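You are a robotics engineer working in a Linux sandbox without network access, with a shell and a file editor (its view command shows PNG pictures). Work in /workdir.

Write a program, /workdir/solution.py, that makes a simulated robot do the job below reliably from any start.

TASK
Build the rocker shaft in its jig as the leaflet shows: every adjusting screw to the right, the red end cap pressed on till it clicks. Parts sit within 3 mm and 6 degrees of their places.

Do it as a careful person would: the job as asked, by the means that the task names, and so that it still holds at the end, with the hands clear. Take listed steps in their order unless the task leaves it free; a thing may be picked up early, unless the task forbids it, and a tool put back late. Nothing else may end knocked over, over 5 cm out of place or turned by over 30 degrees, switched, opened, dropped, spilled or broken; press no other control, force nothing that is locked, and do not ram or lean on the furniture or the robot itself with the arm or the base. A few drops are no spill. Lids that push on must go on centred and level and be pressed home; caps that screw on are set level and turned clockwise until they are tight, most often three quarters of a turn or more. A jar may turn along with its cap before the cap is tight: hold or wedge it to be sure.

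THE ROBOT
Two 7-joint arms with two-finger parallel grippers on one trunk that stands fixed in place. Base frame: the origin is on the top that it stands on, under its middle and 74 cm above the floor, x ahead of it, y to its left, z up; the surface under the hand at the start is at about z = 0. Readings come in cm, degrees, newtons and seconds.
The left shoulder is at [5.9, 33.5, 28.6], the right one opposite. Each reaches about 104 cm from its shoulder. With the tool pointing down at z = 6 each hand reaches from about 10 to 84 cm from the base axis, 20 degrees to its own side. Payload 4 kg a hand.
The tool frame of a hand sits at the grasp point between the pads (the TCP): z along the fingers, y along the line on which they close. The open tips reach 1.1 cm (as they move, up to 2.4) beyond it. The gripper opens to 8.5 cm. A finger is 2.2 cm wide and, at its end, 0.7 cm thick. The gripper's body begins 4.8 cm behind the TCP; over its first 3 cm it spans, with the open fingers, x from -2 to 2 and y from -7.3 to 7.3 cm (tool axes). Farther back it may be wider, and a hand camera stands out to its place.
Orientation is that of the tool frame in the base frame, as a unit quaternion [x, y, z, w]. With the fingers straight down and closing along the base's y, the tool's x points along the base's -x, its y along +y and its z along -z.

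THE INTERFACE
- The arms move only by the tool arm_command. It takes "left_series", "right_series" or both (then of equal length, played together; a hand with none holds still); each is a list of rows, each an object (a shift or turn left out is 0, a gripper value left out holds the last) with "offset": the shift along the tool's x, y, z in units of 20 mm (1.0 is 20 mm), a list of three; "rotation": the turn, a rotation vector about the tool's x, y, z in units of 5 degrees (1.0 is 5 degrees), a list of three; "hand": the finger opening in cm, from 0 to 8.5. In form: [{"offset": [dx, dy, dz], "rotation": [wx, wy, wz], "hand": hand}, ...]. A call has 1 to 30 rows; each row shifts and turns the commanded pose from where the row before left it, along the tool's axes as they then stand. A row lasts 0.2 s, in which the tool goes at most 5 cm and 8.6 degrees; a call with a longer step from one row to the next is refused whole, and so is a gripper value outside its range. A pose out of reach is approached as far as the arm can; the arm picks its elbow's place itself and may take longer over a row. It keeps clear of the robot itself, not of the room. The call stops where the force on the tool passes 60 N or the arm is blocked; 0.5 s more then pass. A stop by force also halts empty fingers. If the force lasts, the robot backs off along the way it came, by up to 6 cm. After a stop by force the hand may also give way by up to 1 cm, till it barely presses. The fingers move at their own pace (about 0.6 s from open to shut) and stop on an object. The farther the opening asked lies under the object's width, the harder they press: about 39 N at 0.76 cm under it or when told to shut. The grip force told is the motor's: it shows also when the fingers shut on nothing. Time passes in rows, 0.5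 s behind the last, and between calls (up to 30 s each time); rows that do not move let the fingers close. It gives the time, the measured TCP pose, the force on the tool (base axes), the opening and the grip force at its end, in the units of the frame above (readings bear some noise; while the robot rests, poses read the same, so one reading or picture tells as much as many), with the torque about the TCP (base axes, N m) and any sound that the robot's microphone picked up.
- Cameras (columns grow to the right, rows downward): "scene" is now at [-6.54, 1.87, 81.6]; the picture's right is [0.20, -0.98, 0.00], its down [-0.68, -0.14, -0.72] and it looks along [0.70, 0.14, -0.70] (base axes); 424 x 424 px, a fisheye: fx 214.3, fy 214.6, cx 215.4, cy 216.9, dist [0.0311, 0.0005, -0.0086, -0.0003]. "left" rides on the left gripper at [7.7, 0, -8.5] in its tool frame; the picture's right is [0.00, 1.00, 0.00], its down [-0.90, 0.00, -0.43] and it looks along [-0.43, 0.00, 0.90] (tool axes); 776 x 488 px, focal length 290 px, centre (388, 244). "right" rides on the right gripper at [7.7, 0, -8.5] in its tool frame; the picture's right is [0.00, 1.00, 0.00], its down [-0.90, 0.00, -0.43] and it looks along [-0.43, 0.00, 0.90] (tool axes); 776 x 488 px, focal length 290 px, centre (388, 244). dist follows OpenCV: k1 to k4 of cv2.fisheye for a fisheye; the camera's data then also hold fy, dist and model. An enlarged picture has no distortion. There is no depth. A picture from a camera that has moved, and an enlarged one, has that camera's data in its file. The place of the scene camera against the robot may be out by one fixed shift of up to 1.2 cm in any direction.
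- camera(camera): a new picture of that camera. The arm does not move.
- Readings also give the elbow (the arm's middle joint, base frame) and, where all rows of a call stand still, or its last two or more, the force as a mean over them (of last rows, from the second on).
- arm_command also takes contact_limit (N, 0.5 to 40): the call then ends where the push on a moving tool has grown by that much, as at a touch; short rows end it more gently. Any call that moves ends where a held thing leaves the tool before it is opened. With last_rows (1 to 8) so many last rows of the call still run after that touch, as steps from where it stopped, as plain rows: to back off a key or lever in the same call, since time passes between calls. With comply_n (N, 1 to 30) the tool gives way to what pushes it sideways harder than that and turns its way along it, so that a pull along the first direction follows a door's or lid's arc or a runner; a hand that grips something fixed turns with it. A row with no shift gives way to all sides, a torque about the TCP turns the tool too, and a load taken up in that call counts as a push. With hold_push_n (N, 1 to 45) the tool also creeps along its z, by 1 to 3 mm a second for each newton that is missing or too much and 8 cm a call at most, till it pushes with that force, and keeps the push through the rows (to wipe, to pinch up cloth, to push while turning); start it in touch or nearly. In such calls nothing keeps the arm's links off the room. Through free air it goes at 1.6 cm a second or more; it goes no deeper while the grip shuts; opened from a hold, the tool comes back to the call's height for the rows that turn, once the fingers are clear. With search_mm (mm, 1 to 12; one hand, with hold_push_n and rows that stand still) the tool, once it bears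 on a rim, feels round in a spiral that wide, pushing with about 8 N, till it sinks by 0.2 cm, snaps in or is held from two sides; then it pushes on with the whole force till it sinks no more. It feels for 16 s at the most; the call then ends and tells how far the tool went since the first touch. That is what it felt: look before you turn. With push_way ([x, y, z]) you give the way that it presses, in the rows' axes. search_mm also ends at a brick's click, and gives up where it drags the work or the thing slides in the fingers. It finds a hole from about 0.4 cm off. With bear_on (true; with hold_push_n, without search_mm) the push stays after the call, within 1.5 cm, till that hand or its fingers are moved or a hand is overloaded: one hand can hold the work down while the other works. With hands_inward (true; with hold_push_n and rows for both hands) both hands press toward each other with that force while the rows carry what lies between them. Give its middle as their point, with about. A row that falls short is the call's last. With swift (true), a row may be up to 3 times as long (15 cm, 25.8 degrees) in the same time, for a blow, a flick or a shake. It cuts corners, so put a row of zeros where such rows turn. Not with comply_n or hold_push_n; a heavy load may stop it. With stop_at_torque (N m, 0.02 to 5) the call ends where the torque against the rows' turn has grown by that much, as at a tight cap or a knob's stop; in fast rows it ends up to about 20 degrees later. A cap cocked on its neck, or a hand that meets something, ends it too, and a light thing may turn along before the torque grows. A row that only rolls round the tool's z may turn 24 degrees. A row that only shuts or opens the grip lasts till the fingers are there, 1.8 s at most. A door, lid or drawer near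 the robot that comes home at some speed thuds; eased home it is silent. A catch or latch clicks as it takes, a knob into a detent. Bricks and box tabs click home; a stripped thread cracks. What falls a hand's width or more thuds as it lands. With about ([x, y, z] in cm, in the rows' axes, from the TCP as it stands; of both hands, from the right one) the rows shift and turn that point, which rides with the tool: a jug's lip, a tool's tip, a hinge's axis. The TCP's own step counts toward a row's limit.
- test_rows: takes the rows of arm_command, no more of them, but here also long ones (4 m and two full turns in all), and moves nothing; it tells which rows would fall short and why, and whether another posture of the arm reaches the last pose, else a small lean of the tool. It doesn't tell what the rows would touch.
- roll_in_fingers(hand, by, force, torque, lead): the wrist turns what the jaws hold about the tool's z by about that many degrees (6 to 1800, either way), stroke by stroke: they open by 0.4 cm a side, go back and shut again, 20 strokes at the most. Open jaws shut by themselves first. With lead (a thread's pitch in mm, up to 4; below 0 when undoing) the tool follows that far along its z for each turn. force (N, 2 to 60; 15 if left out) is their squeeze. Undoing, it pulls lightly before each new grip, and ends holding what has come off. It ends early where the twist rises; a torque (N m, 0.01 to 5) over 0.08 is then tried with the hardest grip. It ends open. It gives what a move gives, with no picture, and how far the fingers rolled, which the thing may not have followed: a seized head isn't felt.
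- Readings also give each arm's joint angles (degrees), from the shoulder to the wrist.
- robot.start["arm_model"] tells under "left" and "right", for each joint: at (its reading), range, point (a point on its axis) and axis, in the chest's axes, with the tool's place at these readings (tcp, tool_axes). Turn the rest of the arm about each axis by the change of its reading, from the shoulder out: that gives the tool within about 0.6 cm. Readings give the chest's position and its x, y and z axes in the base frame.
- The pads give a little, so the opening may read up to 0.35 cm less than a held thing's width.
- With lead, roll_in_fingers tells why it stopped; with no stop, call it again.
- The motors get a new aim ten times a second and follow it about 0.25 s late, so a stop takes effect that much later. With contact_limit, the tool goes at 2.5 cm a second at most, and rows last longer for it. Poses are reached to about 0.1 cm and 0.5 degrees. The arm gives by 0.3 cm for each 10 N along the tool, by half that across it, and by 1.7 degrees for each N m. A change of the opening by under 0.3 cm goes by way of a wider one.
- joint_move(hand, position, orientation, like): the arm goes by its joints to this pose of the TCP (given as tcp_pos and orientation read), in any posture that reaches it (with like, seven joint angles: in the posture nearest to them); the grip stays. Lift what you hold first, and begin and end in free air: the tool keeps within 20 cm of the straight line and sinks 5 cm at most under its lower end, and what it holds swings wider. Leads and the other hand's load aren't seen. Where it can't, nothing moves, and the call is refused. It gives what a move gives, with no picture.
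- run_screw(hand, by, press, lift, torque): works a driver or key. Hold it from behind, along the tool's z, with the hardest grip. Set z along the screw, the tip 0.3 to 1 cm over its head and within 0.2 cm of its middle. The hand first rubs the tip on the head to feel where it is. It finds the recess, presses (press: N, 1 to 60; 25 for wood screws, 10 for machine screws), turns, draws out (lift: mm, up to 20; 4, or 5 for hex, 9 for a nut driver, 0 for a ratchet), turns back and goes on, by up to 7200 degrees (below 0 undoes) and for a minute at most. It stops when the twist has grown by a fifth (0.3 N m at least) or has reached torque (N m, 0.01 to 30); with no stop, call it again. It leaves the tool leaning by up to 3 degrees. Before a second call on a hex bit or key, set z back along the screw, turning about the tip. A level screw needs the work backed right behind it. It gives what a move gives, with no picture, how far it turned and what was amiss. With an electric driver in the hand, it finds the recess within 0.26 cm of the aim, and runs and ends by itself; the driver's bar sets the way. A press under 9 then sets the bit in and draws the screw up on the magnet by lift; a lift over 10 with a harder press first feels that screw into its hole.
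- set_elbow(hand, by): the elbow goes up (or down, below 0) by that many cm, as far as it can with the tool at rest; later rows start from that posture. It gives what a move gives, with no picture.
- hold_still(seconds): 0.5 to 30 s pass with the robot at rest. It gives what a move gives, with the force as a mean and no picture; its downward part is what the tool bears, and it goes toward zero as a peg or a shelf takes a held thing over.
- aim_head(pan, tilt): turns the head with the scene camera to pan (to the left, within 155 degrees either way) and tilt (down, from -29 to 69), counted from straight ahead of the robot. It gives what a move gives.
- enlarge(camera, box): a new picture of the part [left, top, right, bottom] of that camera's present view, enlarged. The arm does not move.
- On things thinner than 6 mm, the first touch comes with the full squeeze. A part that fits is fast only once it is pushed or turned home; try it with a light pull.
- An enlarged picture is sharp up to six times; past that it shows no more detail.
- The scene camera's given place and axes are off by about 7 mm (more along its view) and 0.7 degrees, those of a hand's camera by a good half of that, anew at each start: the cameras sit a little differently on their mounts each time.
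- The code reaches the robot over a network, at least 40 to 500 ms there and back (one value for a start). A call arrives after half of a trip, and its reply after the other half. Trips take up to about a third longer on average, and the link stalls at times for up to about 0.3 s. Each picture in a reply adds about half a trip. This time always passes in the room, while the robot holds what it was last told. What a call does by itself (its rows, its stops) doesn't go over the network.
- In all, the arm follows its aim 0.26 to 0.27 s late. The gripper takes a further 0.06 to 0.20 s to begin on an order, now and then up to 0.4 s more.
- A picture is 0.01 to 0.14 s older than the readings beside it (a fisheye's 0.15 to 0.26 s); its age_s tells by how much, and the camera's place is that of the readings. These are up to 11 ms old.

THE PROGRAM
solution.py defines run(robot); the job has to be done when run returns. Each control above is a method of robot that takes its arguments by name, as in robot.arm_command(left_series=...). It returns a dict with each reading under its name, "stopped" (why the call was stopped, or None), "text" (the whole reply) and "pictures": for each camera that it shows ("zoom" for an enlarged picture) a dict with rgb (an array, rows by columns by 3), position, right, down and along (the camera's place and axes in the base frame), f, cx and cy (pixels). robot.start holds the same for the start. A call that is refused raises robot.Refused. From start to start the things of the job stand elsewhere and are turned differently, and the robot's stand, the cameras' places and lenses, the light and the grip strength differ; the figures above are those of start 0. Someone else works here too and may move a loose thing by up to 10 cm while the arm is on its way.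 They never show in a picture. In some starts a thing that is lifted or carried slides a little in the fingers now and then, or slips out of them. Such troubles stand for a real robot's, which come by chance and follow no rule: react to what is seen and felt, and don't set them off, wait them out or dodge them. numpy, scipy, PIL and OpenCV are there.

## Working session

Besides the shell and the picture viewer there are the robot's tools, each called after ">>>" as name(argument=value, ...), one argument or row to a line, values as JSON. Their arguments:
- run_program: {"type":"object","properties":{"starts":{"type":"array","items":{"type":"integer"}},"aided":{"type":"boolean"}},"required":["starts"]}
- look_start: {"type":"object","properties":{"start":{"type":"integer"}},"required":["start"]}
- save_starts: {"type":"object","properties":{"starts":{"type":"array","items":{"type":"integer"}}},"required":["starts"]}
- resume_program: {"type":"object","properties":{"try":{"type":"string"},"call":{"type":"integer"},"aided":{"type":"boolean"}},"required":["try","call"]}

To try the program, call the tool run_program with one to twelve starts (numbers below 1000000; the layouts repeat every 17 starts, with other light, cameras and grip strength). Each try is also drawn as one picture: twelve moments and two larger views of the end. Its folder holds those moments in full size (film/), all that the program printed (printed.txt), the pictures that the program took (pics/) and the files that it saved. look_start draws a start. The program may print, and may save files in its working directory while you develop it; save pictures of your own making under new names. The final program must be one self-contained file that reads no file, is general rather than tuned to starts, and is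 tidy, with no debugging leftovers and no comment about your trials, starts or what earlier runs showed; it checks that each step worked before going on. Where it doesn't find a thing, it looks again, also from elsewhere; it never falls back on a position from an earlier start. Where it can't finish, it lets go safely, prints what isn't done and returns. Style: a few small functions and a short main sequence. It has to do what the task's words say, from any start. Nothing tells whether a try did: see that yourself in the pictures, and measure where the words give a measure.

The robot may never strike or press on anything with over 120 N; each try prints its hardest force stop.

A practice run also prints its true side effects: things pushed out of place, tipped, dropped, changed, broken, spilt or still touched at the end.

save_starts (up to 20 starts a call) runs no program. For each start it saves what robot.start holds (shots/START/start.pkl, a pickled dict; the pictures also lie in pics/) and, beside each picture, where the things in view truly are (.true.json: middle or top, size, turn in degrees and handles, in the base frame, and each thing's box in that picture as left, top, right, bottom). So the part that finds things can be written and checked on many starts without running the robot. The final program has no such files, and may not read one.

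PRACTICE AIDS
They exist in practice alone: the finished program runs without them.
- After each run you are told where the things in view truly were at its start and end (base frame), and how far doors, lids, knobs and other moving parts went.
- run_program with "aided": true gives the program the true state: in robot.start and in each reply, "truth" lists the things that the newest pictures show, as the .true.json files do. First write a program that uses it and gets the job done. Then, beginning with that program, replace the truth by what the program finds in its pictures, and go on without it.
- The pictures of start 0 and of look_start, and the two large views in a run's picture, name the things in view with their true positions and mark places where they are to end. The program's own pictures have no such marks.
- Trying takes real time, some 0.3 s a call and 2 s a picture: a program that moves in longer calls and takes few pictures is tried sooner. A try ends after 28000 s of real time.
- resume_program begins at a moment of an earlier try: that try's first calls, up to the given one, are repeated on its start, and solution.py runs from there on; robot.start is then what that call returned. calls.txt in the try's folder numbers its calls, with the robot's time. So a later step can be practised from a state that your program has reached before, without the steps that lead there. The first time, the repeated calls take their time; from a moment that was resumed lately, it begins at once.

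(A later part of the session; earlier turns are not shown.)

>>> run_program(
  starts=[0,17,34,51],
  aided=true,
)

```text
start 0: the program ran to its end; ended at 485 s after 285 calls; force stops 0; side effects: none; picture: runs/011_start0/film.png
truly, at the start (base frame, cm): rocker shaft middle [49.6, 12.1, 9.1], turned -109.0 degrees; thrust washer middle [36.8, -16.6, 1.8], turned -107.0 degrees; inlet rocker middle [20.8, 23.2, 0.8], turned -66.0 degrees; rocker pedestal middle [34.6, 28.9, 1.0], turned -77.0 degrees; exhaust rocker middle [23.4, -17.8, 0.8], turned -171.0 degrees; spacer tube middle [51.5, 21.0, 1.1], turned -46.0 degrees; inlet rocker middle [38.6, 19.3, 0.8], turned -9.0 degrees; rocker pedestal middle [15.1, 2.6, 1.0], turned -104.0 degrees; exhaust rocker middle [12.3, -22.7, 0.8], turned -101.0 degrees; thrust washer middle [35.2, -21.9, 1.8], turned -107.0 degrees; end cap middle [30.1, -8.8, 0.7], turned -115.0 degrees; shaft holder middle [49.6, 12.1, 1.5], turned -109.0 degrees; leaflet middle [55.4, -19.6, 13.3], turned -89.0 degrees; washer holder middle [36.0, -19.3, 1.1], turned -107.0 degrees
truly, at the end (base frame, cm): rocker shaft middle [31.0, 4.0, 10.1], turned -109.0 degrees; thrust washer middle [31.0, 4.0, 4.5], turned -96.0 degrees; inlet rocker middle [30.9, 4.5, 12.9], turned -90.0 degrees; rocker pedestal middle [31.8, 4.0, 7.3], turned -88.0 degrees; exhaust rocker middle [30.9, 4.3, 9.1], turned -88.0 degrees; spacer tube middle [31.0, 4.0, 11.0], turned -45.0 degrees; inlet rocker middle [30.9, 4.5, 5.5], turned -88.0 degrees; rocker pedestal middle [31.8, 4.0, 14.7], turned -90.0 degrees; exhaust rocker middle [12.3, -22.7, 0.8], turned -101.0 degrees; thrust washer middle [31.0, 4.0, 15.9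], turned -96.0 degrees; end cap middle [31.0, 4.0, 18.5], turned -120.0 degrees; shaft holder middle [49.6, 12.0, 1.5], turned -109.0 degrees; washer holder middle [36.0, -19.2, 1.1], turned -107.0 degrees; leaflet middle [55.4, -19.6, 13.3], turned -89.0 degrees
'time_s: 450.5', 'left_tcp_pos: [30.97, 3.93, 19.71]', 'left_force: [-0.4, 0.3, 0.6]', 'left_mean force: [-0.08, -0.07, 0.25]', 'left_width: 3.19', 'left_grasp_force: 0.0']
go left [30.95  3.97 30.  ]  [-0.07  0.07  0.17] [0.23 0.   0.23] [-0.8, 0.1, -0.1] 
TRUTH {'name': 'thrust washer', 'centre': [31.0, 4.0, 15.9], 'yaw': -96.0, 'tilt': 0}
TRUTH {'name': 'rocker shaft', 'centre': [31.0, 4.0, 10.1], 'yaw': -109.0, 'tilt': 0}
===== end cap
jump left [30.1 -8.8 33. ] None [ 59.  24.  -1.  72.   1.  84. 120.] [59.0, 23.8, -1.5, 72.0, 0.6, 84.2, 119.8] [-0.04  0.01 -0.07] 3.6
grip 4.1 4.05 0.1
go left [30.1 -8.8  8. ]  [-0.21 -0.09  0.07] [0.   0.11 0.23] [0.4, 0.0, -0.2] 
go left [30.1 -8.8  6.8]  [-0.2  -0.05 -0.05] [0.   0.11 0.23] [0.0, 0.7, -0.1] 
go left [30.1 -8.8  5.8]  [ 0.09 -0.06  0.  ] [0.   0.11 0.23] [-0.1, -0.1, 0.0] 
go left [30.1 -8.8  3.8]  [ 0.09 -0.11 -0.04] [0.   0.11 0.11] [0.2, -0.6, 0.1] 
go left [30.1 -8.8  2.8]  [-0.01 -0.06  0.06] [0.11 0.11 0.23] [0.3, 0.6, 0.2] 
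grip 0 2.56 39.4
go left [30.1 -8.8  4.8]  [ 0.07 -0.01  0.07] [0.11 0.11 0.23] [0.5, 0.0, 0.3] 
go left [30.1 -8.8 30. ]  [ 0.19 -0.08  0.08] [0.11 0.11 0.23] [-0.1, 0.5, -0.5] 
jump left [30.95  3.97 30.  ] None [ 49.  11.  -0.  95.  -0.  73. 131.] [47.4, 11.1, -1.9, 95.3, 0.3, 73.5, 130.8] [-0.02  0.04  0.04] 2.2
go left [30.95  3.97 23.6 ]  [0.22 0.05 0.27] [0.   0.11 0.23] [-0.3, -0.3, 0.7] 
go left [30.95  3.97 22.6 ]  [ 0.09 -0.05  0.07] [0.   0.11 0.23] [-0.2, 0.2, 0.1] 
TRUTH {'name': 'end cap', 'centre': [31.0, 3.9, 20.4], 'yaw': -116.0, 'tilt': 0}
go left [30.95  3.97 19.9 ]  [ 0.15 -0.09  0.59] [ 0.23 -0.23  0.11] [-1.7, 1.9, 13.8] 
['time_s: 478.8', 'left_tcp_pos: [31.1, 3.88, 20.49]', 'left_force: [-1.7, 1.9, 13.8]', 'left_width: 2.56', 'left_grasp_force: 38.5', 'heard: snap']
TRUTH {'name': 'end cap', 'centre': [31.1, 3.9, 18.5], 'yaw': -120.0, 'tilt': 1}
grip 3.1 3.15 0.1
['time_s: 481.3', 'left_tcp_pos: [31.1, 3.9, 20.48]', 'left_force: [0.0, 1.0, -0.2]', 'left_mean force: [-0.06, 0.34, -0.09]', 'left_width: 3.15', 'left_grasp_force: 0.1']
['time_s: 482.6', 'left_tcp_pos: [31.1, 3.9, 20.48]', 'left_force: [0.1, 0.4, 0.0]', 'left_mean force: [0.21, 0.02, 0.31]', 'left_width: 3.15', 'left_grasp_force: 0.2']
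go left [30.95  3.97 30.  ]  [ 0.01 -0.01 -0.08] [ 0.34 -0.34  0.23] [-0.2, 0.5, -1.2] 
TRUTH {'name': 'end cap', 'centre': [31.0, 4.0, 18.5], 'yaw': -120.0, 'tilt': 0}
TRUTH {'name': 'rocker shaft', 'centre': [31.0, 4.0, 10.1], 'yaw': -109.0, 'tilt': 0}

start 17: the program ran to its end; ended at 507 s after 285 calls; force stops 0; side effects: none; picture: runs/011_start17/film.png
truly, at the start (base frame, cm): rocker shaft middle [49.6, 12.0, 9.1], turned -109.0 degrees; thrust washer middle [36.8, -16.6, 1.8], turned -107.0 degrees; inlet rocker middle [20.8, 23.2, 0.8], turned -66.0 degrees; rocker pedestal middle [34.6, 28.9, 1.0], turned -77.0 degrees; exhaust rocker middle [23.4, -17.8, 0.8], turned -171.0 degrees; spacer tube middle [51.6, 20.9, 1.1], turned -46.0 degrees; inlet rocker middle [38.6, 19.3, 0.8], turned -9.0 degrees; rocker pedestal middle [15.1, 2.5, 1.0], turned -104.0 degrees; exhaust rocker middle [12.3, -22.7, 0.8], turned -101.0 degrees; thrust washer middle [35.2, -22.0, 1.8], turned -107.0 degrees; end cap middle [30.1, -8.9, 0.7], turned -116.0 degrees; shaft holder middle [49.6, 12.0, 1.5], turned -109.0 degrees; leaflet middle [55.4, -19.6, 13.3], turned -89.0 degrees; washer holder middle [36.0, -19.3, 1.1], turned -107.0 degrees
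truly, at the end (base frame, cm): rocker shaft middle [31.0, 4.0, 10.1], turned -109.0 degrees; thrust washer middle [31.0, 4.0, 4.5], turned -121.0 degrees; inlet rocker middle [22.0, 22.8, 0.8], turned -59.0 degrees; rocker pedestal middle [31.8, 4.0, 5.7], turned -90.0 degrees; exhaust rocker middle [30.9, 4.3, 7.5], turned -92.0 degrees; spacer tube middle [31.0, 4.0, 9.4], turned -62.0 degrees; inlet rocker middle [40.8, 25.5, 1.3], turned -34.0 degrees; rocker pedestal middle [31.8, 4.0, 11.5], turned -91.0 degrees; exhaust rocker middle [12.3, -22.7, 0.8], turned -101.0 degrees; thrust washer middle [31.0, 4.0, 12.7], turned -105.0 degrees; end cap middle [31.0, 4.0, 18.5], turned -117.0 degrees; shaft holder middle [49.6, 12.0, 1.5], turned -109.0 degrees; washer holder middle [36.0, -19.3, 1.1], turned -107.0 degrees; leaflet middle [55.4, -19.6, 13.3], turned -89.0 degrees
5, 19.7]', 'left_force: [-0.6, 0.5, 0.3]', 'left_mean force: [0.19, 0.22, 0.2]', 'left_width: 3.16', 'left_grasp_force: 0.0']
go left [30.95  3.97 30.  ]  [-0.05 -0.03  0.01] [ 0.23 -0.23 -0.23] [0.1, -0.2, -0.5] 
TRUTH {'name': 'thrust washer', 'centre': [31.0, 4.0, 12.7], 'yaw': -105.0, 'tilt': 0}
TRUTH {'name': 'rocker shaft', 'centre': [31.0, 4.0, 10.1], 'yaw': -109.0, 'tilt': 0}
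===== end cap
jump left [30.1 -8.9 33. ] None [ 59.  24.  -1.  72.   1.  84. 120.] [58.5, 24.0, -2.4, 71.7, 1.1, 84.3, 119.0] [-0.02 -0.06 -0.03] 4.0
grip 4.1 4.17 0.1
go left [30.1 -8.9  8. ]  [ 0.01 -0.1   0.03] [-0.   -0.11 -0.23] [-0.9, -0.8, -0.4] 
go left [30.1 -8.9  6.8]  [-0.04 -0.1   0.03] [-0.   -0.11 -0.23] [0.2, -0.2, -0.4] 
go left [30.1 -8.9  5.8]  [-0.04  0.01 -0.02] [ 0.11 -0.11 -0.23] [0.2, -0.3, -0.5] 
go left [30.1 -8.9  3.8]  [ 0.04 -0.02 -0.04] [-0.    0.   -0.23] [-0.1, -0.2, 0.4] 
go left [30.1 -8.9  2.8]  [-0.02 -0.03 -0.03] [-0.   -0.11 -0.23] [-1.0, -0.6, -0.5] 
grip 0 2.54 27.1
go left [30.1 -8.9  4.8]  [ 0.   -0.03  0.01] [ 0.11 -0.11 -0.23] [0.3, 0.1, 0.1] 
go left [30.1 -8.9 30. ]  [0.01 0.07 0.09] [ 0.11 -0.11 -0.23] [0.8, -0.4, 0.7] 
jump left [30.95  3.97 30.  ] None [ 49.  11.  -0.  95.   0.  74. 131.] [48.3, 11.1, -0.9, 95.4, 0.2, 73.4, 130.5] [ 0.03  0.06 -0.02] 2.5
go left [30.95  3.97 23.6 ]  [-0.04  0.04 -0.06] [-0.   -0.11 -0.23] [-0.2, -0.5, -0.6] 
go left [30.95  3.97 22.6 ]  [ 0.03 -0.04  0.02] [-0.   -0.11 -0.23] [1.2, -0.5, 0.4] 
TRUTH {'name': 'end cap', 'centre': [31.0, 3.9, 20.6], 'yaw': -116.0, 'tilt': 0}
go left [30.95  3.97 19.9 ]  [ 0.07 -0.1   0.62] [ 0.34 -0.46 -0.34] [0.1, 1.8, 13.7] 
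['time_s: 500.0', 'left_tcp_pos: [31.02, 3.87, 20.52]', 'left_force: [0.1, 1.8, 13.7]', 'left_width: 2.54', 'left_grasp_force: 26.6', 'heard: snap']
TRUTH {'name': 'end cap', 'centre': [31.0, 3.9, 18.5], 'yaw': -117.0, 'tilt': 0}
grip 3.1 3.09 0.0
['time_s: 502.4', 'left_tcp_pos: [31.01, 3.89, 20.51]', 'left_force: [-0.2, -0.3, -1.0]', 'left_mean force: [-0.28, 0.37, 0.15]', 'left_width: 3.09', 'left_grasp_force: 0.0']
['time_s: 503.6', 'left_tcp_pos: [31.01, 3.89, 20.52]', 'left_force: [-0.6, -0.5, -0.2]', 'left_mean force: [-0.23, 0.05, 0.29]', 'left_width: 3.09', 'left_grasp_force: 0.1']
go left [30.95  3.97 30.  ]  [-0.08  0.09  0.06] [ 0.23  0.11 -0.34] [-0.8, -0.7, -0.8] 
TRUTH {'name': 'end cap', 'centre': [31.0, 4.0, 18.5], 'yaw': -117.0, 'tilt': 0}
TRUTH {'name': 'rocker shaft', 'centre': [31.0, 4.0, 10.1], 'yaw': -109.0, 'tilt': 0}

start 34: the program ran to its end; ended at 234 s after 114 calls; force stops 0; side effects: rk exhaust3 is still touched; picture: runs/011_start34/film.png
truly, at the start (base frame, cm): rocker shaft middle [49.6, 12.1, 9.1], turned -109.0 degrees; thrust washer middle [36.8, -16.6, 1.8], turned -107.0 degrees; inlet rocker middle [20.8, 23.2, 0.8], turned -66.0 degrees; rocker pedestal middle [34.6, 28.9, 1.0], turned -77.0 degrees; exhaust rocker middle [23.4, -17.8, 0.8], turned -171.0 degrees; spacer tube middle [51.5, 21.0, 1.1], turned -46.0 degrees; inlet rocker middle [38.6, 19.3, 0.8], turned -9.0 degrees; rocker pedestal middle [15.1, 2.6, 1.0], turned -104.0 degrees; exhaust rocker middle [12.3, -22.7, 0.8], turned -101.0 degrees; thrust washer middle [35.2, -21.9, 1.8], turned -107.0 degrees; end cap middle [30.1, -8.8, 0.7], turned -115.0 degrees; shaft holder middle [49.6, 12.1, 1.5], turned -109.0 degrees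; leaflet middle [55.4, -19.6, 13.3], turned -89.0 degrees; washer holder middle [36.0, -19.3, 1.1], turned -107.0 degrees
truly, at the end (base frame, cm): rocker shaft middle [31.0, 4.0, 10.1], turned -109.0 degrees; thrust washer middle [31.0, 4.0, 4.5], turned -109.0 degrees; inlet rocker middle [20.8, 23.2, 0.8], turned -66.0 degrees; rocker pedestal middle [31.8, 4.0, 7.3], turned -89.0 degrees; exhaust rocker middle [23.3, -17.9, 28.1], turned -171.0 degrees; spacer tube middle [51.5, 21.0, 1.1], turned -46.0 degrees; inlet rocker middle [30.9, 4.5, 5.5], turned -89.0 degrees; rocker pedestal middle [15.1, 2.6, 1.0], turned -104.0 degrees; exhaust rocker middle [12.3, -22.7, 0.8], turned -101.0 degrees; thrust washer middle [35.2, -21.9, 1.8], turned -107.0 degrees; end cap middle [30.1, -8.8, 0.7], turned -115.0 degrees; washer holder middle [36.0, -19.3, 1.1], turned -107.0 degrees; leaflet middle [55.4, -19.6, 13.3], turned -89.0 degrees
-0.3, -1.2] 
go left [36.062 29.237 30.   ]  [-0.09 -0.01 -0.13] [ 0.13 -0.1  -0.1 ] [-0.4, 0.1, 0.8] 
jump left [33.25  3.97 30.  ] None [ 47.  13.  -0.  93.   0.  74. 133.] [46.3, 13.1, -0.4, 92.8, 0.0, 74.0, 133.2] [ 0.01 -0.   -0.02] 4.1
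go left [33.25  3.97 23.6 ]  [ 0.1  -0.12  0.02] [ 0.11  0.   -0.11] [-1.1, -0.1, -0.9] 
go left [33.25  3.97 22.6 ]  [ 0.07 -0.07 -0.06] [ 0.11  0.   -0.11] [-0.1, -0.2, -0.9] 
TRUTH {'name': 'rocker pedestal', 'centre': [31.8, 3.9, 20.8], 'yaw': -90.0, 'tilt': 0}
go left [33.25  3.97 15.6 ]  [ 0.06 -0.   -0.01] [ 0.11  0.   -0.23] [-0.4, -0.1, -0.7] 
['time_s: 188.6', 'left_tcp_pos: [33.31, 3.97, 15.59]', 'left_force: [-0.4, -0.1, -0.7]', 'left_width: 3.8', 'left_grasp_force: 32.8']
TRUTH {'name': 'rocker pedestal', 'centre': [31.8, 4.0, 13.9], 'yaw': -90.0, 'tilt': 0}
grip 4.3 4.29 0.1
['time_s: 190.7', 'left_tcp_pos: [33.32, 3.97, 15.59]', 'left_force: [0.9, 0.2, -0.4]', 'left_mean force: [0.23, 0.0, -0.16]', 'left_width: 4.29', 'left_grasp_force: 0.1']
['time_s: 192.1', 'left_tcp_pos: [33.31, 3.97, 15.58]', 'left_force: [-0.3, 0.8, -0.4]', 'left_mean force: [-0.14, 0.19, 0.04]', 'left_width: 4.29', 'left_grasp_force: 0.1']
go left [33.25  3.97 30.  ]  [-0.03  0.13  0.05] [ 0.11  0.   -0.11] [0.4, 0.2, -0.5] 
TRUTH {'name': 'rocker pedestal', 'centre': [31.8, 4.0, 7.3], 'yaw': -89.0, 'tilt': 1}
TRUTH {'name': 'rocker shaft', 'centre': [31.0, 4.0, 10.1], 'yaw': -109.0, 'tilt': 0}
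===== exhaust rocker
jump left [25 50 38] None [-35.  -8.   6. 101.   1.  88.  41.] [-31.3, -8.4, 9.2, 100.6, 1.1, 87.8, 40.4] [-0.04  0.05  0.03] 8.1
jump right [ 23.169 -17.938  33.   ] None [ 37. -11.  -3. 112.  -1.  79. 149.] [35.7, -11.0, -4.1, 111.8, -0.8, 79.1, 149.2] [-0.02 -0.01  0.02] 8.8
grip 4.1 4.17 0.0
go right [ 23.169 -17.938   8.   ]  [-0.06  0.06  0.06] [0.   0.   0.17] [0.6, 0.7, -0.4] 
go right [ 23.169 -17.938   6.6  ]  [ 0.03  0.12 -0.05] [ 0.01 -0.11  0.17] [-0.2, -0.1, 0.7] 
go right [ 23.169 -17.938   5.6  ]  [-0.05  0.05 -0.08] [0.   0.   0.17] [-0.3, 0.0, 0.8] 
go right [ 23.169 -17.938   3.6  ]  [ 0.09 -0.06 -0.02] [-0.01  0.11  0.17] [-0.3, 0.2, 0.9] 
go right [ 23.169 -17.938   2.6  ]  [0.03 0.02 0.06] [-0.12  0.11 -0.29] [-0.1, -0.3, 0.1] 
grip 0 2.49 32.3
go right [ 23.169 -17.938   4.6  ]  [-0.05  0.03 -0.05] [0.   0.   0.05] [0.2, -0.1, -1.0] 
go right [ 23.169 -17.938  30.   ]  [-0.03 -0.03  0.06] [-0.01  0.11  0.05] [0.2, -0.2, -1.0] 
refused right [30.95  3.97 30.  ] it found no way there; nothing moved

start 51: the program ran to its end; ended at 201 s after 114 calls; force stops 0; side effects: rk exhaust3 is still touched; picture: runs/011_start51/film.png
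truly, at the start (base frame, cm): rocker shaft middle [49.6, 12.1, 9.1], turned -109.0 degrees; thrust washer middle [36.8, -16.6, 1.8], turned -107.0 degrees; inlet rocker middle [20.8, 23.2, 0.8], turned -66.0 degrees; rocker pedestal middle [34.6, 28.9, 1.0], turned -77.0 degrees; exhaust rocker middle [23.4, -17.8, 0.8], turned -171.0 degrees; spacer tube middle [51.5, 21.0, 1.1], turned -46.0 degrees; inlet rocker middle [38.6, 19.3, 0.8], turned -9.0 degrees; rocker pedestal middle [15.1, 2.6, 1.0], turned -104.0 degrees; exhaust rocker middle [12.3, -22.7, 0.8], turned -101.0 degrees; thrust washer middle [35.2, -21.9, 1.8], turned -107.0 degrees; end cap middle [30.1, -8.8, 0.7], turned -115.0 degrees; leaflet middle [55.4, -19.6, 13.3], turned -89.0 degrees; shaft holder middle [49.6, 12.1, 1.5], turned -109.0 degrees; washer holder middle [36.0, -19.3, 1.1], turned -107.0 degrees
truly, at the end (base frame, cm): rocker shaft middle [31.0, 4.0, 10.1], turned -109.0 degrees; thrust washer middle [31.0, 4.0, 4.5], turned -98.0 degrees; inlet rocker middle [20.8, 23.2, 0.8], turned -66.0 degrees; rocker pedestal middle [31.8, 4.0, 7.3], turned -89.0 degrees; exhaust rocker middle [23.5, -17.8, 28.2], turned -172.0 degrees; spacer tube middle [51.5, 21.0, 1.1], turned -46.0 degrees; inlet rocker middle [30.9, 4.5, 5.5], turned -90.0 degrees; rocker pedestal middle [15.1, 2.6, 1.0], turned -104.0 degrees; exhaust rocker middle [12.3, -22.7, 0.8], turned -101.0 degrees; thrust washer middle [35.2, -21.9, 1.8], turned -107.0 degrees; end cap middle [30.1, -8.8, 0.7], turned -115.0 degrees; washer holder middle [36.0, -19.3, 1.1], turned -107.0 degrees; leaflet middle [55.4, -19.6, 13.3], turned -89.0 degrees
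1 -0.06] [ 0.13 -0.1  -0.21] [0.6, 0.4, 0.1] 
go left [36.062 29.237 30.   ]  [0.09 0.05 0.02] [ 0.11  0.01 -0.21] [-1.0, -0.5, -0.4] 
jump left [33.25  3.97 30.  ] None [ 47.  13.  -0.  93.   0.  74. 133.] [47.8, 13.0, 1.6, 92.9, -0.4, 73.9, 133.8] [0.03 0.03 0.02] 3.4
go left [33.25  3.97 23.6 ]  [0.03 0.04 0.09] [ 0.23 -0.11 -0.11] [0.2, -1.0, -0.2] 
go left [33.25  3.97 22.6 ]  [-0.05  0.04  0.03] [ 0.11 -0.11 -0.11] [0.1, 0.1, 0.4] 
TRUTH {'name': 'rocker pedestal', 'centre': [31.7, 4.0, 21.0], 'yaw': -90.0, 'tilt': 0}
go left [33.25  3.97 15.6 ]  [ 0.01  0.06 -0.1 ] [ 0.11 -0.11 -0.11] [0.3, 0.3, -1.2] 
['time_s: 162.4', 'left_tcp_pos: [33.26, 4.03, 15.5]', 'left_force: [0.3, 0.3, -1.2]', 'left_width: 3.81', 'left_grasp_force: 31.6']
TRUTH {'name': 'rocker pedestal', 'centre': [31.7, 4.0, 13.9], 'yaw': -90.0, 'tilt': 0}
grip 4.3 4.3 0.1
['time_s: 164.1', 'left_tcp_pos: [33.27, 4.03, 15.51]', 'left_force: [-1.1, -0.4, 0.4]', 'left_mean force: [-0.14, -0.1, -0.09]', 'left_width: 4.3', 'left_grasp_force: 0.1']
['time_s: 165.3', 'left_tcp_pos: [33.27, 4.03, 15.51]', 'left_force: [0.5, 0.0, 0.5]', 'left_mean force: [0.06, -0.06, 0.09]', 'left_width: 4.3', 'left_grasp_force: 0.1']
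go left [33.25  3.97 30.  ]  [-0.1   0.03 -0.15] [ 0.34 -0.23 -0.11] [0.0, 0.0, 0.5] 
TRUTH {'name': 'rocker pedestal', 'centre': [31.8, 4.0, 7.3], 'yaw': -89.0, 'tilt': 1}
TRUTH {'name': 'rocker shaft', 'centre': [31.0, 4.0, 10.1], 'yaw': -109.0, 'tilt': 0}
===== exhaust rocker
jump left [25 50 38] None [-35.  -8.   6. 101.   1.  88.  41.] [-31.2, -8.5, 9.0, 100.6, 1.3, 87.6, 40.0] [0.03 0.02 0.03] 6.6
jump right [ 23.169 -17.938  33.   ] None [ 37. -11.  -3. 112.  -1.  79. 149.] [36.3, -11.1, -3.6, 112.0, -0.6, 78.9, 149.2] [ 0.02 -0.04 -0.02] 8.1
grip 4.1 4.1 0.1
go right [ 23.169 -17.938   8.   ]  [-0.01 -0.02  0.05] [0.11 0.01 0.05] [0.3, 0.1, -0.1] 
go right [ 23.169 -17.938   6.6  ]  [0.02 0.03 0.02] [0.11 0.12 0.17] [0.3, -0.2, -0.1] 
go right [ 23.169 -17.938   5.6  ]  [0.   0.04 0.04] [0.11 0.01 0.05] [0.2, 0.1, -0.5] 
go right [ 23.169 -17.938   3.6  ]  [-0.04  0.09 -0.08] [0.11 0.12 0.05] [0.2, -1.0, -0.2] 
go right [ 23.169 -17.938   2.6  ]  [ 0.02  0.01 -0.07] [ 0.09  0.35 -0.18] [-0.5, 0.0, 0.3] 
grip 0 2.53 31.7
go right [ 23.169 -17.938   4.6  ]  [0.01 0.01 0.  ] [ 0.21  0.25 -0.18] [-0.3, -0.3, -1.1] 
go right [ 23.169 -17.938  30.   ]  [0.11 0.06 0.04] [-0.01  0.11  0.17] [0.4, -0.2, -0.4] 
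refused right [30.95  3.97 30.  ] it found no way there; nothing moved
```

```bash
cd /workdir; cut -c1-210 runs/011_start17/printed.txt | sed -n 1,200p | grep -v "^\['time" | head -150
```

```text
jump right [ 25 -50  38] None [-40.  -8.   2. 100.   0.  88.  12.] [-38.6, -8.1, 3.0, 100.4, 0.3, 87.7, 11.5] [ 0.01 -0.03  0.05] 7.8
TRUTH {'name': 'rocker shaft', 'centre': [49.6, 12.0, 9.1], 'yaw': -109.0, 'tilt': 0}
go left [49.6 12.  26. ]  [-0.07  0.09  0.07] [ 0.11 -0.11 -0.  ] [-0.1, -0.5, 0.6] 
grip 4 3.95 0.0
go left [49.6 12.  16.5]  [-0.03  0.01 -0.06] [0. 0. 0.] [-0.2, 0.5, 1.2] 
go left [49.6 12.  15.5]  [-0.05  0.03  0.  ] [ 0.   -0.11  0.  ] [-0.3, -0.4, -0.2] 
grip 0 1.58 26.5
go left [49.6 12.  19. ]  [-0.05  0.01  0.02] [ 0.11 -0.11 -0.  ] [-1.2, 0.1, -1.2] 
go left [49.6 12.  33. ]  [-0.04  0.06  0.07] [ 0.11 -0.11 -0.  ] [0.4, -0.3, -1.6] 
go left [27.95  3.97 33.  ]  [-0.03  0.02 -0.02] [ 0.   -0.11  0.  ] [-0.1, 0.4, -1.3] 
go left [27.95  3.97 20.  ]  [ 0.    0.02 -0.03] [ 0.   -0.11  0.  ] [0.2, 0.4, -2.5] 
go left [30.95  3.97 21.  ]  [ 0.14 -0.02  0.02] [ 0.11  0.   -0.11] [0.1, -0.1, -1.6] 
go left [30.95  3.97 20.  ]  [ 0.04 -0.02 -0.03] [ 0.11  0.   -0.  ] [-1.0, 0.7, -2.5] 
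TRUTH {'name': 'rocker shaft', 'centre': [31.0, 4.0, 13.6], 'yaw': -109.0, 'tilt': 0}
go left [30.95  3.97 15.5 ] stopped in row 12 (left hand): the force on the tool changed by as muc [0.08 0.   1.02] [ 0.11 -0.11 -0.  ] [-0.3, -0.1, -2.1] 
TRUTH {'name': 'rocker shaft', 'centre': [31.0, 4.0, 10.1], 'yaw': -109.0, 'tilt': 0}
grip 4 4.05 0.0
go left [30.95  3.97 30.  ]  [ 0.   -0.14 -0.04] [ 0.23 -0.11 -0.11] [-0.1, 0.2, -0.5] 
TRUTH {'name': 'rocker shaft', 'centre': [31.0, 4.0, 10.1], 'yaw': -109.0, 'tilt': 0}
===== thrust washer
jump left [ 36.8 -16.6  33. ] None [ 58.  40.  -1.  44.   0.  96. 122.] [57.9, 40.3, -0.1, 43.6, -0.1, 96.2, 121.9] [ 0.   -0.01  0.01] 4.8
grip 4.2 4.22 0.1
go left [ 36.8 -16.6   8. ]  [-0.06 -0.04 -0.05] [-0.   -0.23 -0.11] [-0.2, -0.5, -0.2] 
go left [ 36.8 -16.6   7.9]  [-0.06 -0.03 -0.04] [ 0.11 -0.23 -0.11] [0.3, 0.5, -0.7] 
go left [ 36.8 -16.6   6.9]  [ 0.06  0.01 -0.03] [-0.   -0.23 -0.11] [-0.5, -0.4, 0.3] 
go left [ 36.8 -16.6   4.9]  [0.05 0.06 0.04] [ 0.11 -0.23 -0.11] [-1.3, 0.5, 0.9] 
go left [ 36.8 -16.6   3.9]  [-0.09  0.01 -0.02] [-0.   -0.23 -0.11] [-0.1, -0.1, 0.5] 
grip 0 2.81 26.8
go left [ 36.8 -16.6   5.9]  [-0.01 -0.01  0.02] [ 0.11 -0.23 -0.11] [-0.7, 0.8, -0.3] 
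go left [ 36.8 -16.6  30. ]  [-0.03  0.09 -0.15] [ 0.11 -0.23 -0.11] [-0.5, -0.3, -1.3] 
jump left [30.95  3.97 30.  ] None [ 49.  11.  -0.  95.   0.  74. 131.] [46.8, 11.2, -2.7, 95.2, 0.4, 73.6, 130.4] [ 0.02 -0.01  0.05] 3.7
go left [30.95  3.97 23.6 ]  [0.07 0.04 0.01] [ 0.11  0.11 -0.11] [-0.9, 0.0, 0.4] 
go left [30.95  3.97 22.6 ]  [-0.01 -0.04 -0.03] [ 0.11  0.23 -0.11] [-0.2, 0.5, 0.2] 
TRUTH {'name': 'thrust washer', 'centre': [30.8, 3.9, 20.4], 'yaw': -115.0, 'tilt': 0}
go left [30.95  3.97 15.6 ]  [-0.02 -0.03 -0.03] [ 0.11  0.11 -0.11] [0.7, 0.0, 0.8] 
TRUTH {'name': 'thrust washer', 'centre': [30.8, 4.0, 13.4], 'yaw': -115.0, 'tilt': 0}
grip 3.2 3.24 0.1
go left [30.95  3.97 30.  ]  [-0.06 -0.02 -0.04] [ 0.23  0.11 -0.11] [0.1, 0.8, 0.0] 
TRUTH {'name': 'thrust washer', 'centre': [31.0, 4.0, 4.5], 'yaw': -123.0, 'tilt': 0}
TRUTH {'name': 'rocker shaft', 'centre': [31.0, 4.0, 10.1], 'yaw': -109.0, 'tilt': 0}
===== inlet rocker
jump left [39.109 19.321 33.   ] None [ 19.   7.  -3.  95.   0.  78. 166.] [20.0, 7.0, -2.5, 94.7, 0.3, 78.3, 166.4] [ 0.   -0.02  0.04] 4.9
grip 4.1 4.18 0.0
go left [39.109 19.321  8.   ]  [-0.09 -0.01  0.05] [0.01 0.11 0.06] [0.0, 0.1, -0.3] 
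go left [39.109 19.321  6.6  ]  [-0.02  0.04  0.  ] [0.01 0.11 0.06] [0.3, -0.4, -0.4] 
go left [39.109 19.321  5.6  ]  [0.01 0.03 0.01] [0.   0.   0.06] [0.1, -0.5, -0.5] 
go left [39.109 19.321  3.6  ]  [-0.01 -0.    0.  ] [0.01 0.11 0.06] [0.0, 0.1, 0.5] 
go left [39.109 19.321  2.6  ]  [0.03 0.01 0.01] [0.   0.   0.06] [0.2, -0.6, 0.6] 
grip 0 2.52 27.4
go left [39.109 19.321  4.6  ]  [-0.02 -0.06 -0.01] [0.   0.   0.06] [-0.1, 0.3, -0.9] 
go left [39.109 19.321 30.   ] stopped in row 8 (left hand): the held thing left the tool; the comman [ -0.01  -0.   -12.62] [ 0.09 -0.35 -0.05] [0.9, -0.2, 1.5] 
jump left [30.95  3.97 30.  ] None [  47.   11.   -3.   95.    1.   74. -140.] [48.1, 11.3, -1.4, 95.2, 0.4, 73.6, -139.7] [ 0.04 -0.04  0.  ] 16.6
go left [30.95  3.97 23.6 ]  [-0.07  0.   -0.07] [-0.    0.16 -0.08] [-0.2, 0.9, -0.1] 
go left [30.95  3.97 22.6 ]  [-0.04  0.01  0.01] [-0.08  0.24 -0.08] [-0.5, -0.1, -0.7] 
TRUTH {'name': 'inlet rocker', 'centre': [20.8, 23.2, 0.8], 'yaw': -66.0, 'tilt': 0}
go left [30.95  3.97 15.6 ] stopped in row 6 (left hand): the force on the tool changed by as much [ 0.05 -0.06  5.51] [-0.08  0.08 -0.08] [0.2, -0.3, 0.6] 
TRUTH {'name': 'inlet rocker', 'centre': [20.8, 23.2, 0.8], 'yaw': -66.0, 'tilt': 0}
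grip 3.1 3.07 0.0
go left [30.95  3.97 30.  ]  [-0.1   0.01  0.03] [-0.08  0.08 -0.08] [0.0, 0.9, -0.5] 
TRUTH {'name': 'inlet rocker', 'centre': [20.8, 23.2, 0.8], 'yaw': -66.0, 'tilt': 0}
TRUTH {'name': 'rocker shaft', 'centre': [31.0, 4.0, 10.1], 'yaw': -109.0, 'tilt': 0}
===== rocker pedestal
jump left [36.027 29.464 33.   ] None [  5.  -1.  -1. 103.  -0.  78. 156.] [6.1, -0.6, -0.4, 103.0, 0.0, 77.7, 155.5] [-0.01 -0.04 -0.01] 17.8
grip 5.3 5.29 0.1
go left [36.027 29.464  8.   ]  [-0.05 -0.02  0.04] [0.   0.   0.05] [0.0, -0.8, 0.3] 
go left [36.027 29.464  6.6  ]  [-0.02  0.01 -0.03] [0.   0.   0.05] [-0.4, -0.2, -0.3] 
go left [36.027 29.464  5.6  ]  [-0.08  0.02 -0.02] [-0.11 -0.02  0.05] [0.0, -0.2, 0.9] 
go left [36.027 29.464  3.6  ]  [-0.1  -0.07 -0.09] [-0.11 -0.02  0.05] [-0.4, -0.4, -0.1] 
go left [36.027 29.464  2.6  ]  [ 0.16 -0.29  0.66] [ 1.01 -0.54  0.51] [-2.2, -4.7, 15.4] 
grip 0 3.83 26.0
go left [36.027 29.464  4.6  ]  [ 0.01  0.07 -0.02] [-0.1  -0.13  0.05] [0.0, -0.4, -0.5] 
go left [36.027 29.464 30.   ]  [ 0.01  0.04 -0.04] [-0.08 -0.24  0.17] [0.3, 0.2, -0.4] 
jump left [33.25  3.97 30.  ] None [ 47.  13.  -0.  93.   0.  74. 133.] [47.2, 13.2, 1.2, 92.7, -0.6, 74.2, 134.1] [ 0.04 -0.02  0.01] 3.8
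go left [33.25  3.97 23.6 ]  [ 0.09  0.08 -0.05] [-0.11  0.    0.  ] [-0.2, 0.7, -0.9] 
go left [33.25  3.97 22.6 ]  [ 0.04  0.01 -0.07] [-0.23  0.    0.  ] [-0.3, -0.9, -0.4] 
TRUTH {'name': 'rocker pedestal', 'centre': [31.7, 4.0, 20.4], 'yaw': -90.0, 'tilt': 4}
go left [33.25  3.97 15.6 ] stopped in row 11 (left hand): the force on the tool changed by as muc [ 0.12 -0.05  3.91] [ 0.11 -0.34 -0.11] [0.7, 0.7, -0.8] 
TRUTH {'name': 'rocker pedestal', 'centre': [31.8, 3.9, 17.4], 'yaw': -90.0, 'tilt': 4}
grip 4.3 4.32 0.0
go left [33.25  3.97 30.  ]  [ 0.09 -0.03 -0.01] [ 0.11 -0.11 -0.11] [-0.4, 0.5, 0.4] 
TRUTH {'name': 'rocker pedestal', 'centre': [31.8, 4.0, 5.7], 'yaw': -89.0, 'tilt': 0}
TRUTH {'name': 'rocker shaft', 'centre': [31.0, 4.0, 10.1], 'yaw': -109.0, 'tilt': 0}
===== exhaust rocker
jump left [25 50 38] None [-35.  -8.   6. 101.   1.  88.  41.] [-33.2, -8.4, 7.6, 100.6, 1.0, 87.7, 40.4] [-0.05  0.    0.03] 7.2
jump right [ 23.169 -17.938  33.   ] None [ 37. -11.  -3. 112.  -1.  79. 149.] [36.5, -10.9, -3.7, 111.8, -0.6, 79.1, 148.8] [-0.03  0.02  0.01] 8.5
grip 4.1 4.1 0.1
go right [ 23.169 -17.938   8.   ]  [-0.06 -0.06  0.04] [0.23 0.02 0.17] [0.2, 0.1, 1.1] 
go right [ 23.169 -17.938   6.6  ]  [-0.03 -0.03  0.07] [0.11 0.01 0.17] [-0.1, -0.3, -0.3] 
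go right [ 23.169 -17.938   5.6  ]  [-0.03  0.02  0.05] [ 0.12 -0.11  0.17] [0.3, -0.3, 0.8] 
go right [ 23.169 -17.938   3.6  ]  [-0.03  0.01  0.06] [0.11 0.01 0.28] [-0.6, -0.5, -0.7] 
go right [ 23.169 -17.938   2.6  ]  [0.05 0.06 0.08] [-0.14  0.33 -0.06] [0.1, 0.4, -0.8] 
grip 0 2.5 26.7
go right [ 23.169 -17.938   4.6  ]  [-0.01 -0.02  0.  ] [-0.01  0.11 -0.06] [0.1, -0.7, -0.8] 
go right [ 23.169 -17.938  30.   ]  [ 0.01 -0.01 -0.01] [-0.02  0.23 -0.06] [0.5, -0.3, -1.1] 
jump right [30.95  3.97 30.  ] None [  55.   20.   -2.   84.    1.   77. -146.] [54.1, 19.6, -2.4, 83.9, 0.7, 76.5, -146.2] [-0.05  0.02 -0.04] 13.3
go right [30.95  3.97 23.6 ]  [ 0.01 -0.07 -0.02] [-0.08 -0.08 -0.32] [-0.2, -1.3, -1.6] 
go right [30.95  3.97 22.6 ]  [-0.01 -0.02 -0.07] [-0.16  0.   -0.32] [-0.6, 0.3, -2.0] 
TRUTH {'name': 'exhaust rocker', 'centre': [30.9, 4.2, 20.7], 'yaw': -90.0, 'tilt': 0}
go right [30.95  3.97 15.6 ]  [ 0.01 -0.05 -0.12] [-0.08 -0.08 -0.32] [0.5, -0.2, -1.7] 
TRUTH {'name': 'exhaust rocker', 'centre': [30.9, 4.1, 13.7], 'yaw': -90.0, 'tilt': 0}
grip 3.1 3.07 0.2
go right [30.95  3.97 30.  ]  [-0.11 -0.04 -0.17] [-0.08 -0.24  0.16] [0.9, 0.0, 0.0] 
TRUTH {'name': 'exhaust rocker', 'centre': [30.9, 4.3, 7.5], 'yaw': -91.0, 'tilt': 0}
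TRUTH {'name': 'rocker shaft', 'centre': [31.0, 4.0, 10.1], 'yaw': -109.0, 'tilt': 0}
===== spacer tube
jump right [ 25 -50  38] None [-35.  -8.   6. 101.   1.  88.  41.] [-32.3, -8.6, 8.1, 100.9, 1.1, 87.4, 40.3] [-0.01  0.01 -0.02] 11.7
jump left [51.6 20.9 33. ] None [ 13.  22.  -3.  74.   1.  83. 164.] [10.6, 22.7, -6.6, 73.8, 2.6, 83.8, 163.0] [ 0.   -0.02  0.01] 7.9
grip 3.7 3.76 0.0
go left [51.6 20.9  8. ]  [-0.05  0.05 -0.05] [-0.11  0.23 -0.11] [0.4, -0.1, 0.0] 
go left [51.6 20.9  6.8]  [-0.06  0.06 -0.03] [-0.11  0.11 -0.11] [0.7, -0.2, 1.4] 
go left [51.6 20.9  5.8]  [-0.04 -0.06 -0.01] [-0.11  0.23  0.  ] [0.1, 0.3, -0.2] 
go left [51.6 20.9  3.8]  [-0.01 -0.08  0.05] [-0.11  0.23 -0.11] [0.5, 0.3, -0.6] 
go left [51.6 20.9  2.8]  [-0.02 -0.04  0.01] [-0.11  0.23 -0.11] [0.2, 0.2, 0.1] 
grip 0 2.28 26.9
go left [51.6 20.9  4.8]  [-0.04  0.    0.03] [-0.11  0.11 -0.11] [-0.8, -0.4, -0.5] 
go left [51.6 20.9 30. ]  [ 0.01 -0.08  0.03] [-0.11  0.11 -0.11] [-0.3, 0.5, -0.6] 
jump left [30.95  3.97 30.  ] None [ 49.  11.  -0.  95.   0.  74. 131.] [47.4, 11.3, -2.3, 95.2, 0.6, 73.5, 130.3] [-0.01 -0.07 -0.03] 3.3
go left [30.95  3.97 23.6 ]  [ 0.03 -0.02  0.01] [0.   0.   0.11] [1.0, 0.4, -0.3] 
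go left [30.95  3.97 22.6 ]  [ 0.02 -0.02  0.03] [0.   0.   0.11] [-0.1, -0.6, -0.1] 
TRUTH {'name': 'spacer tube', 'centre': [31.0, 4.0, 20.9], 'yaw': -54.0, 'tilt': 0}
go left [30.95  3.97 15.6 ]  [ 0.02  0.01 -0.03] [0.   0.   0.11] [1.1, 0.4, -0.1] 
TRUTH {'name': 'spacer tube', 'centre': [30.9, 4.0, 13.9], 'yaw': -54.0, 'tilt': 0}
grip 2.7 2.68 0.0
go left [30.95  3.97 30.  ]  [0.01 0.02 0.03] [ 0.11 -0.11  0.11] [1.8, 0.1, -0.7] 
TRUTH {'name': 'spacer tube', 'centre': [31.0, 4.0, 9.4], 'yaw': -61.0, 'tilt': 0}
TRUTH {'name': 'rocker shaft', 'centre': [31.0, 4.0, 10.1], 'yaw': -109.0, 'tilt': 0}
===== inlet rocker
jump left [25 50 38] None [-35.  -8.   6. 101.   1.  88.  41.] [-33.1, -8.2, 7.3, 100.4, 1.1, 87.9, 40.3] [0.03 0.01 0.04] 7.0
jump right [21.095 22.784 33.   ] None [74. 39. -3. 46.  2. 95. 38.] [72.9, 39.2, -4.5, 46.0, 2.9, 95.0, 37.6] [ 0.01  0.01 -0.01] 6.3
grip 4.1 4.08 0.0
go right [21.095 22.784  8.   ]  [-0.   -0.01  0.01] [ 0.1  -0.06  0.17] [-0.2, 0.1, 1.1] 
go right [21.095 22.784  6.6  ]  [-0.03  0.01  0.1 ] [0.   0.   0.17] [-0.1, 0.3, -0.2] 
go right [21.095 22.784  5.6  ]  [ 0.03  0.05 -0.04] [0.   0.   0.17] [-0.4, -0.1, 1.2] 
go right [21.095 22.784  3.6  ]  [-0.03 -0.04 -0.04] [ 0.1  -0.06  0.17] [0.4, -0.3, 0.3] 
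go right [21.095 22.784  2.6  ]  [ 0.01  0.02 -0.02] [ 0.1  -0.06  0.17] [-0.8, -0.2, 1.5] 
grip 0 2.52 27.0
go right [21.095 22.784  4.6  ]  [-0.   -0.02  0.03] [0.   0.   0.17] [0.0, 0.1, -1.0] 
go right [21.095 22.784 30.   ]  [-0.07 -0.03 -0.05] [0.06 0.1  0.17] [0.5, 0.3, 0.6] 
jump right [30.95  3.97 30.  ] stopped (right hand): the held thing left the tool; the commanded pose is now the measured one [56. 19. -0. 84.  0. 77. 34.] [72.7, 39.0, -4.8, 52.1, 3.0, 89.1, 37.3] [-9.92 18.79
go right [30.95  3.97 23.6 ]  [-9.81 18.8  -0.06] [  0.08  -0.08 -23.83] [-0.7, 0.1, 1.2] 
go right [30.95  3.97 22.6 ]  [-9.92 18.84 -0.1 ] [  0.08  -0.08 -23.83] [-0.2, -0.4, 0.4] 
TRUTH {'name': 'inlet rocker', 'centre': [22.0, 22.8, 0.8], 'yaw': -59.0, 'tilt': 0}
go right [30.95  3.97 15.6 ]  [-9.9  18.78 -0.13] [  0.08  -0.08 -23.83] [1.1, -0.2, -0.8] 
TRUTH {'name': 'inlet rocker', 'centre': [22.0, 22.8, 0.8], 'yaw': -59.0, 'tilt': 0}
grip 3.1 3.06 0.0
go right [30.95  3.97 30.  ]  [-9.91 18.75 -0.07] [  0.08   0.08 -23.83] [-0.7, 1.6, -0.4] 
TRUTH {'name': 'inlet rocker', 'centre': [22.0, 22.8, 0.8], 'yaw': -59.0, 'tilt': 0}
TRUTH {'name': 'rocker shaft', 'centre': [31.0, 4.0, 10.1], 'yaw': -109.0, 'tilt': 0}
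===== rocker pedestal
jump right [16.555  2.137 33.   ] None [73.  8. -1. 93.  0. 78. 93.] [73.6, 8.0, 0.5, 93.4, 0.1, 78.5, 92.9] [ 0.   -0.01  0.03] 5.8
```

```bash
cd /workdir; grep -n -A14 "===== exhaust" runs/011_start0/printed.txt | cut -c1-200 | tail -22; grep -n "heard\|TRUTH\|=====" runs/011_start0/printed.txt | cut -c1-150
```

```text
103-grip 0 2.54 39.3
104-go right [ 23.169 -17.938   4.6  ]  [ 0.   -0.03  0.03] [0.   0.   0.05] [0.0, 0.0, -1.4] 
105-go right [ 23.169 -17.938  30.   ]  [-0.06 -0.05 -0.12] [0.   0.   0.05] [-1.0, -0.4, -1.0] 
106-jump right [30.95  3.97 30.  ] None [  55.   20.   -2.   84.    1.   77. -146.] [54.5, 19.6, -1.6, 83.8, 0.3, 76.7, -145.9] [0.03 0.01 0.02] 12.7
107-go right [30.95  3.97 23.6 ]  [ 0.05  0.11 -0.1 ] [ 0.16  0.   -0.16] [0.2, -0.5, -0.9] 
108-go right [30.95  3.97 22.6 ]  [-0.02  0.01 -0.1 ] [ 0.08  0.08 -0.16] [0.0, -0.4, -0.4] 
--
193:===== exhaust rocker
194-no vertical ik
195-jump right [ 12.35  -22.964  30.   ] None [  53.  -27.   -2.  126.   -1.   81. -156.] [50.0, -27.3, -3.3, 126.4, -1.5, 80.7, -153.6] [-0.01 -0.02  0.  ] 16.5
196-grip 4.1 4.04 0.1
197-go right [ 12.35  -22.964   8.   ]  [ 0.11 -0.03 15.53] [-0.    0.   -0.13] [0.0, -0.5, 0.4] 
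198-go right [ 12.35  -22.964   6.6  ]  [ 0.13 -0.01 16.84] [ 0.07 -0.09 -0.13] [-1.0, 0.6, -0.3] 
199-go right [ 12.35  -22.964   5.6  ]  [ 0.14 -0.01 17.84] [ 0.07 -0.09 -0.13] [0.3, 0.1, 0.0] 
200-go right [ 12.35  -22.964   3.6  ]  [ 0.14 -0.01 19.84] [ 0.07 -0.09 -0.13] [0.1, 0.1, -1.1] 
201-go right [ 12.35  -22.964   2.6  ]  [ 0.14 -0.01 20.84] [ 0.07 -0.09 -0.13] [0.2, 0.7, -0.2] 
202-grip 0 0.02 23.1
203-go right [ 12.35  -22.964   4.6  ]  [ 0.09 -0.04 20.65] [ 0.07 -0.09 -0.13] [0.3, -0.2, 0.0] 
204-go right [ 12.35  -22.964  30.   ]  [ 0.11 -0.01 20.7 ] [ 0.22 -0.27 -0.13] [-0.2, -0.5, 0.6] 
205-jump right [30.95  3.97 30.  ] None [  55.   20.   -2.   84.    1.   77. -146.] [54.2, 19.7, -2.3, 83.8, 0.7, 76.7, -146.7] [-0.02  0.02 -0.05] 3.4
206-go right [30.95  3.97 23.6 ]  [ 0.01  0.08 -0.14] [-0.08  0.08  0.16] [-0.6, 0.4, 0.6] 
207-go right [30.95  3.97 22.6 ]  [ 0.03 -0.05 -0.1 ] [-0.08  0.08  0.16] [-0.4, 0.3, -0.4] 
2:TRUTH {'name': 'rocker shaft', 'centre': [49.6, 12.1, 9.1], 'yaw': -109.0, 'tilt': 0}
15:TRUTH {'name': 'rocker shaft', 'centre': [30.8, 3.9, 13.6], 'yaw': -109.0, 'tilt': 0}
18:TRUTH {'name': 'rocker shaft', 'centre': [31.0, 3.9, 10.1], 'yaw': -109.0, 'tilt': 1}
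21:TRUTH {'name': 'rocker shaft', 'centre': [31.0, 4.0, 10.1], 'yaw': -109.0, 'tilt': 0}
22:===== thrust washer
36:TRUTH {'name': 'thrust washer', 'centre': [30.9, 4.0, 20.6], 'yaw': -107.0, 'tilt': 1}
39:TRUTH {'name': 'thrust washer', 'centre': [30.9, 4.0, 13.5], 'yaw': -107.0, 'tilt': 0}
44:TRUTH {'name': 'thrust washer', 'centre': [31.0, 4.0, 4.5], 'yaw': -96.0, 'tilt': 0}
45:TRUTH {'name': 'rocker shaft', 'centre': [31.0, 4.0, 10.1], 'yaw': -109.0, 'tilt': 0}
46:===== inlet rocker
60:TRUTH {'name': 'inlet rocker', 'centre': [30.9, 4.5, 20.8], 'yaw': -90.0, 'tilt': 0}
63:TRUTH {'name': 'inlet rocker', 'centre': [30.8, 4.6, 13.7], 'yaw': -90.0, 'tilt': 0}
68:TRUTH {'name': 'inlet rocker', 'centre': [30.9, 4.5, 5.5], 'yaw': -89.0, 'tilt': 0}
69:TRUTH {'name': 'rocker shaft', 'centre': [31.0, 4.0, 10.1], 'yaw': -109.0, 'tilt': 0}
70:===== rocker pedestal
84:TRUTH {'name': 'rocker pedestal', 'centre': [31.8, 4.0, 20.9], 'yaw': -90.0, 'tilt': 0}
87:TRUTH {'name': 'rocker pedestal', 'centre': [31.8, 3.9, 13.8], 'yaw': -90.0, 'tilt': 0}
92:TRUTH {'name': 'rocker pedestal', 'centre': [31.8, 4.0, 7.3], 'yaw': -89.0, 'tilt': 1}
93:TRUTH {'name': 'rocker shaft', 'centre': [31.0, 4.0, 10.1], 'yaw': -109.0, 'tilt': 0}
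94:===== exhaust rocker
109:TRUTH {'name': 'exhaust rocker', 'centre': [30.9, 4.2, 20.8], 'yaw': -90.0, 'tilt': 0}
112:TRUTH {'name': 'exhaust rocker', 'centre': [30.8, 4.2, 13.7], 'yaw': -90.0, 'tilt': 0}
117:TRUTH {'name': 'exhaust rocker', 'centre': [30.9, 4.3, 9.1], 'yaw': -88.0, 'tilt': 0}
118:TRUTH {'name': 'rocker shaft', 'centre': [31.0, 4.0, 10.1], 'yaw': -109.0, 'tilt': 0}
119:===== spacer tube
134:TRUTH {'name': 'spacer tube', 'centre': [30.9, 3.9, 20.9], 'yaw': -46.0, 'tilt': 0}
137:TRUTH {'name': 'spacer tube', 'centre': [31.1, 4.0, 13.7], 'yaw': -46.0, 'tilt': 0}
142:TRUTH {'name': 'spacer tube', 'centre': [31.0, 4.0, 11.0], 'yaw': -45.0, 'tilt': 0}
143:TRUTH {'name': 'rocker shaft', 'centre': [31.0, 4.0, 10.1], 'yaw': -109.0, 'tilt': 0}
144:===== inlet rocker
159:TRUTH {'name': 'inlet rocker', 'centre': [30.9, 4.4, 20.8], 'yaw': -90.0, 'tilt': 0}
162:TRUTH {'name': 'inlet rocker', 'centre': [30.9, 4.4, 13.7], 'yaw': -90.0, 'tilt': 0}
167:TRUTH {'name': 'inlet rocker', 'centre': [30.9, 4.5, 12.9], 'yaw': -90.0, 'tilt': 0}
168:TRUTH {'name': 'rocker shaft', 'centre': [31.0, 4.0, 10.1], 'yaw': -109.0, 'tilt': 0}
169:===== rocker pedestal
183:TRUTH {'name': 'rocker pedestal', 'centre': [31.7, 4.0, 21.0], 'yaw': -90.0, 'tilt': 0}
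186:TRUTH {'name': 'rocker pedestal', 'centre': [31.8, 4.0, 14.8], 'yaw': -90.0, 'tilt': 0}
191:TRUTH {'name': 'rocker pedestal', 'centre': [31.8, 4.0, 14.7], 'yaw': -90.0, 'tilt': 1}
192:TRUTH {'name': 'rocker shaft', 'centre': [31.0, 4.0, 10.1], 'yaw': -109.0, 'tilt': 0}
193:===== exhaust rocker
208:TRUTH {'name': 'exhaust rocker', 'centre': [30.9, 4.3, 9.1], 'yaw': -88.0, 'tilt': 0}
211:TRUTH {'name': 'exhaust rocker', 'centre': [30.9, 4.3, 9.1], 'yaw': -88.0, 'tilt': 0}
216:TRUTH {'name': 'exhaust rocker', 'centre': [30.9, 4.3, 9.1], 'yaw': -88.0, 'tilt': 0}
217:TRUTH {'name': 'rocker shaft', 'centre': [31.0, 4.0, 10.1], 'yaw': -109.0, 'tilt': 0}
218:===== thrust washer
233:TRUTH {'name': 'thrust washer', 'centre': [30.8, 4.0, 20.5], 'yaw': -107.0, 'tilt': 1}
236:TRUTH {'name': 'thrust washer', 'centre': [30.8, 4.0, 17.6], 'yaw': -107.0, 'tilt': 1}
241:TRUTH {'name': 'thrust washer', 'centre': [31.0, 4.0, 15.9], 'yaw': -96.0, 'tilt': 0}
242:TRUTH {'name': 'rocker shaft', 'centre': [31.0, 4.0, 10.1], 'yaw': -109.0, 'tilt': 0}
243:===== end cap
257:TRUTH {'name': 'end cap', 'centre': [31.0, 3.9, 20.4], 'yaw': -116.0, 'tilt': 0}
259:['time_s: 478.8', 'left_tcp_pos: [31.1, 3.88, 20.49]', 'left_force: [-1.7, 1.9, 13.8]', 'left_width: 2.56', 'left_grasp_force: 38.5', 'heard: snap
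260:TRUTH {'name': 'end cap', 'centre': [31.1, 3.9, 18.5], 'yaw': -120.0, 'tilt': 1}
265:TRUTH {'name': 'end cap', 'centre': [31.0, 4.0, 18.5], 'yaw': -120.0, 'tilt': 0}
266:TRUTH {'name': 'rocker shaft', 'centre': [31.0, 4.0, 10.1], 'yaw': -109.0, 'tilt': 0}
```

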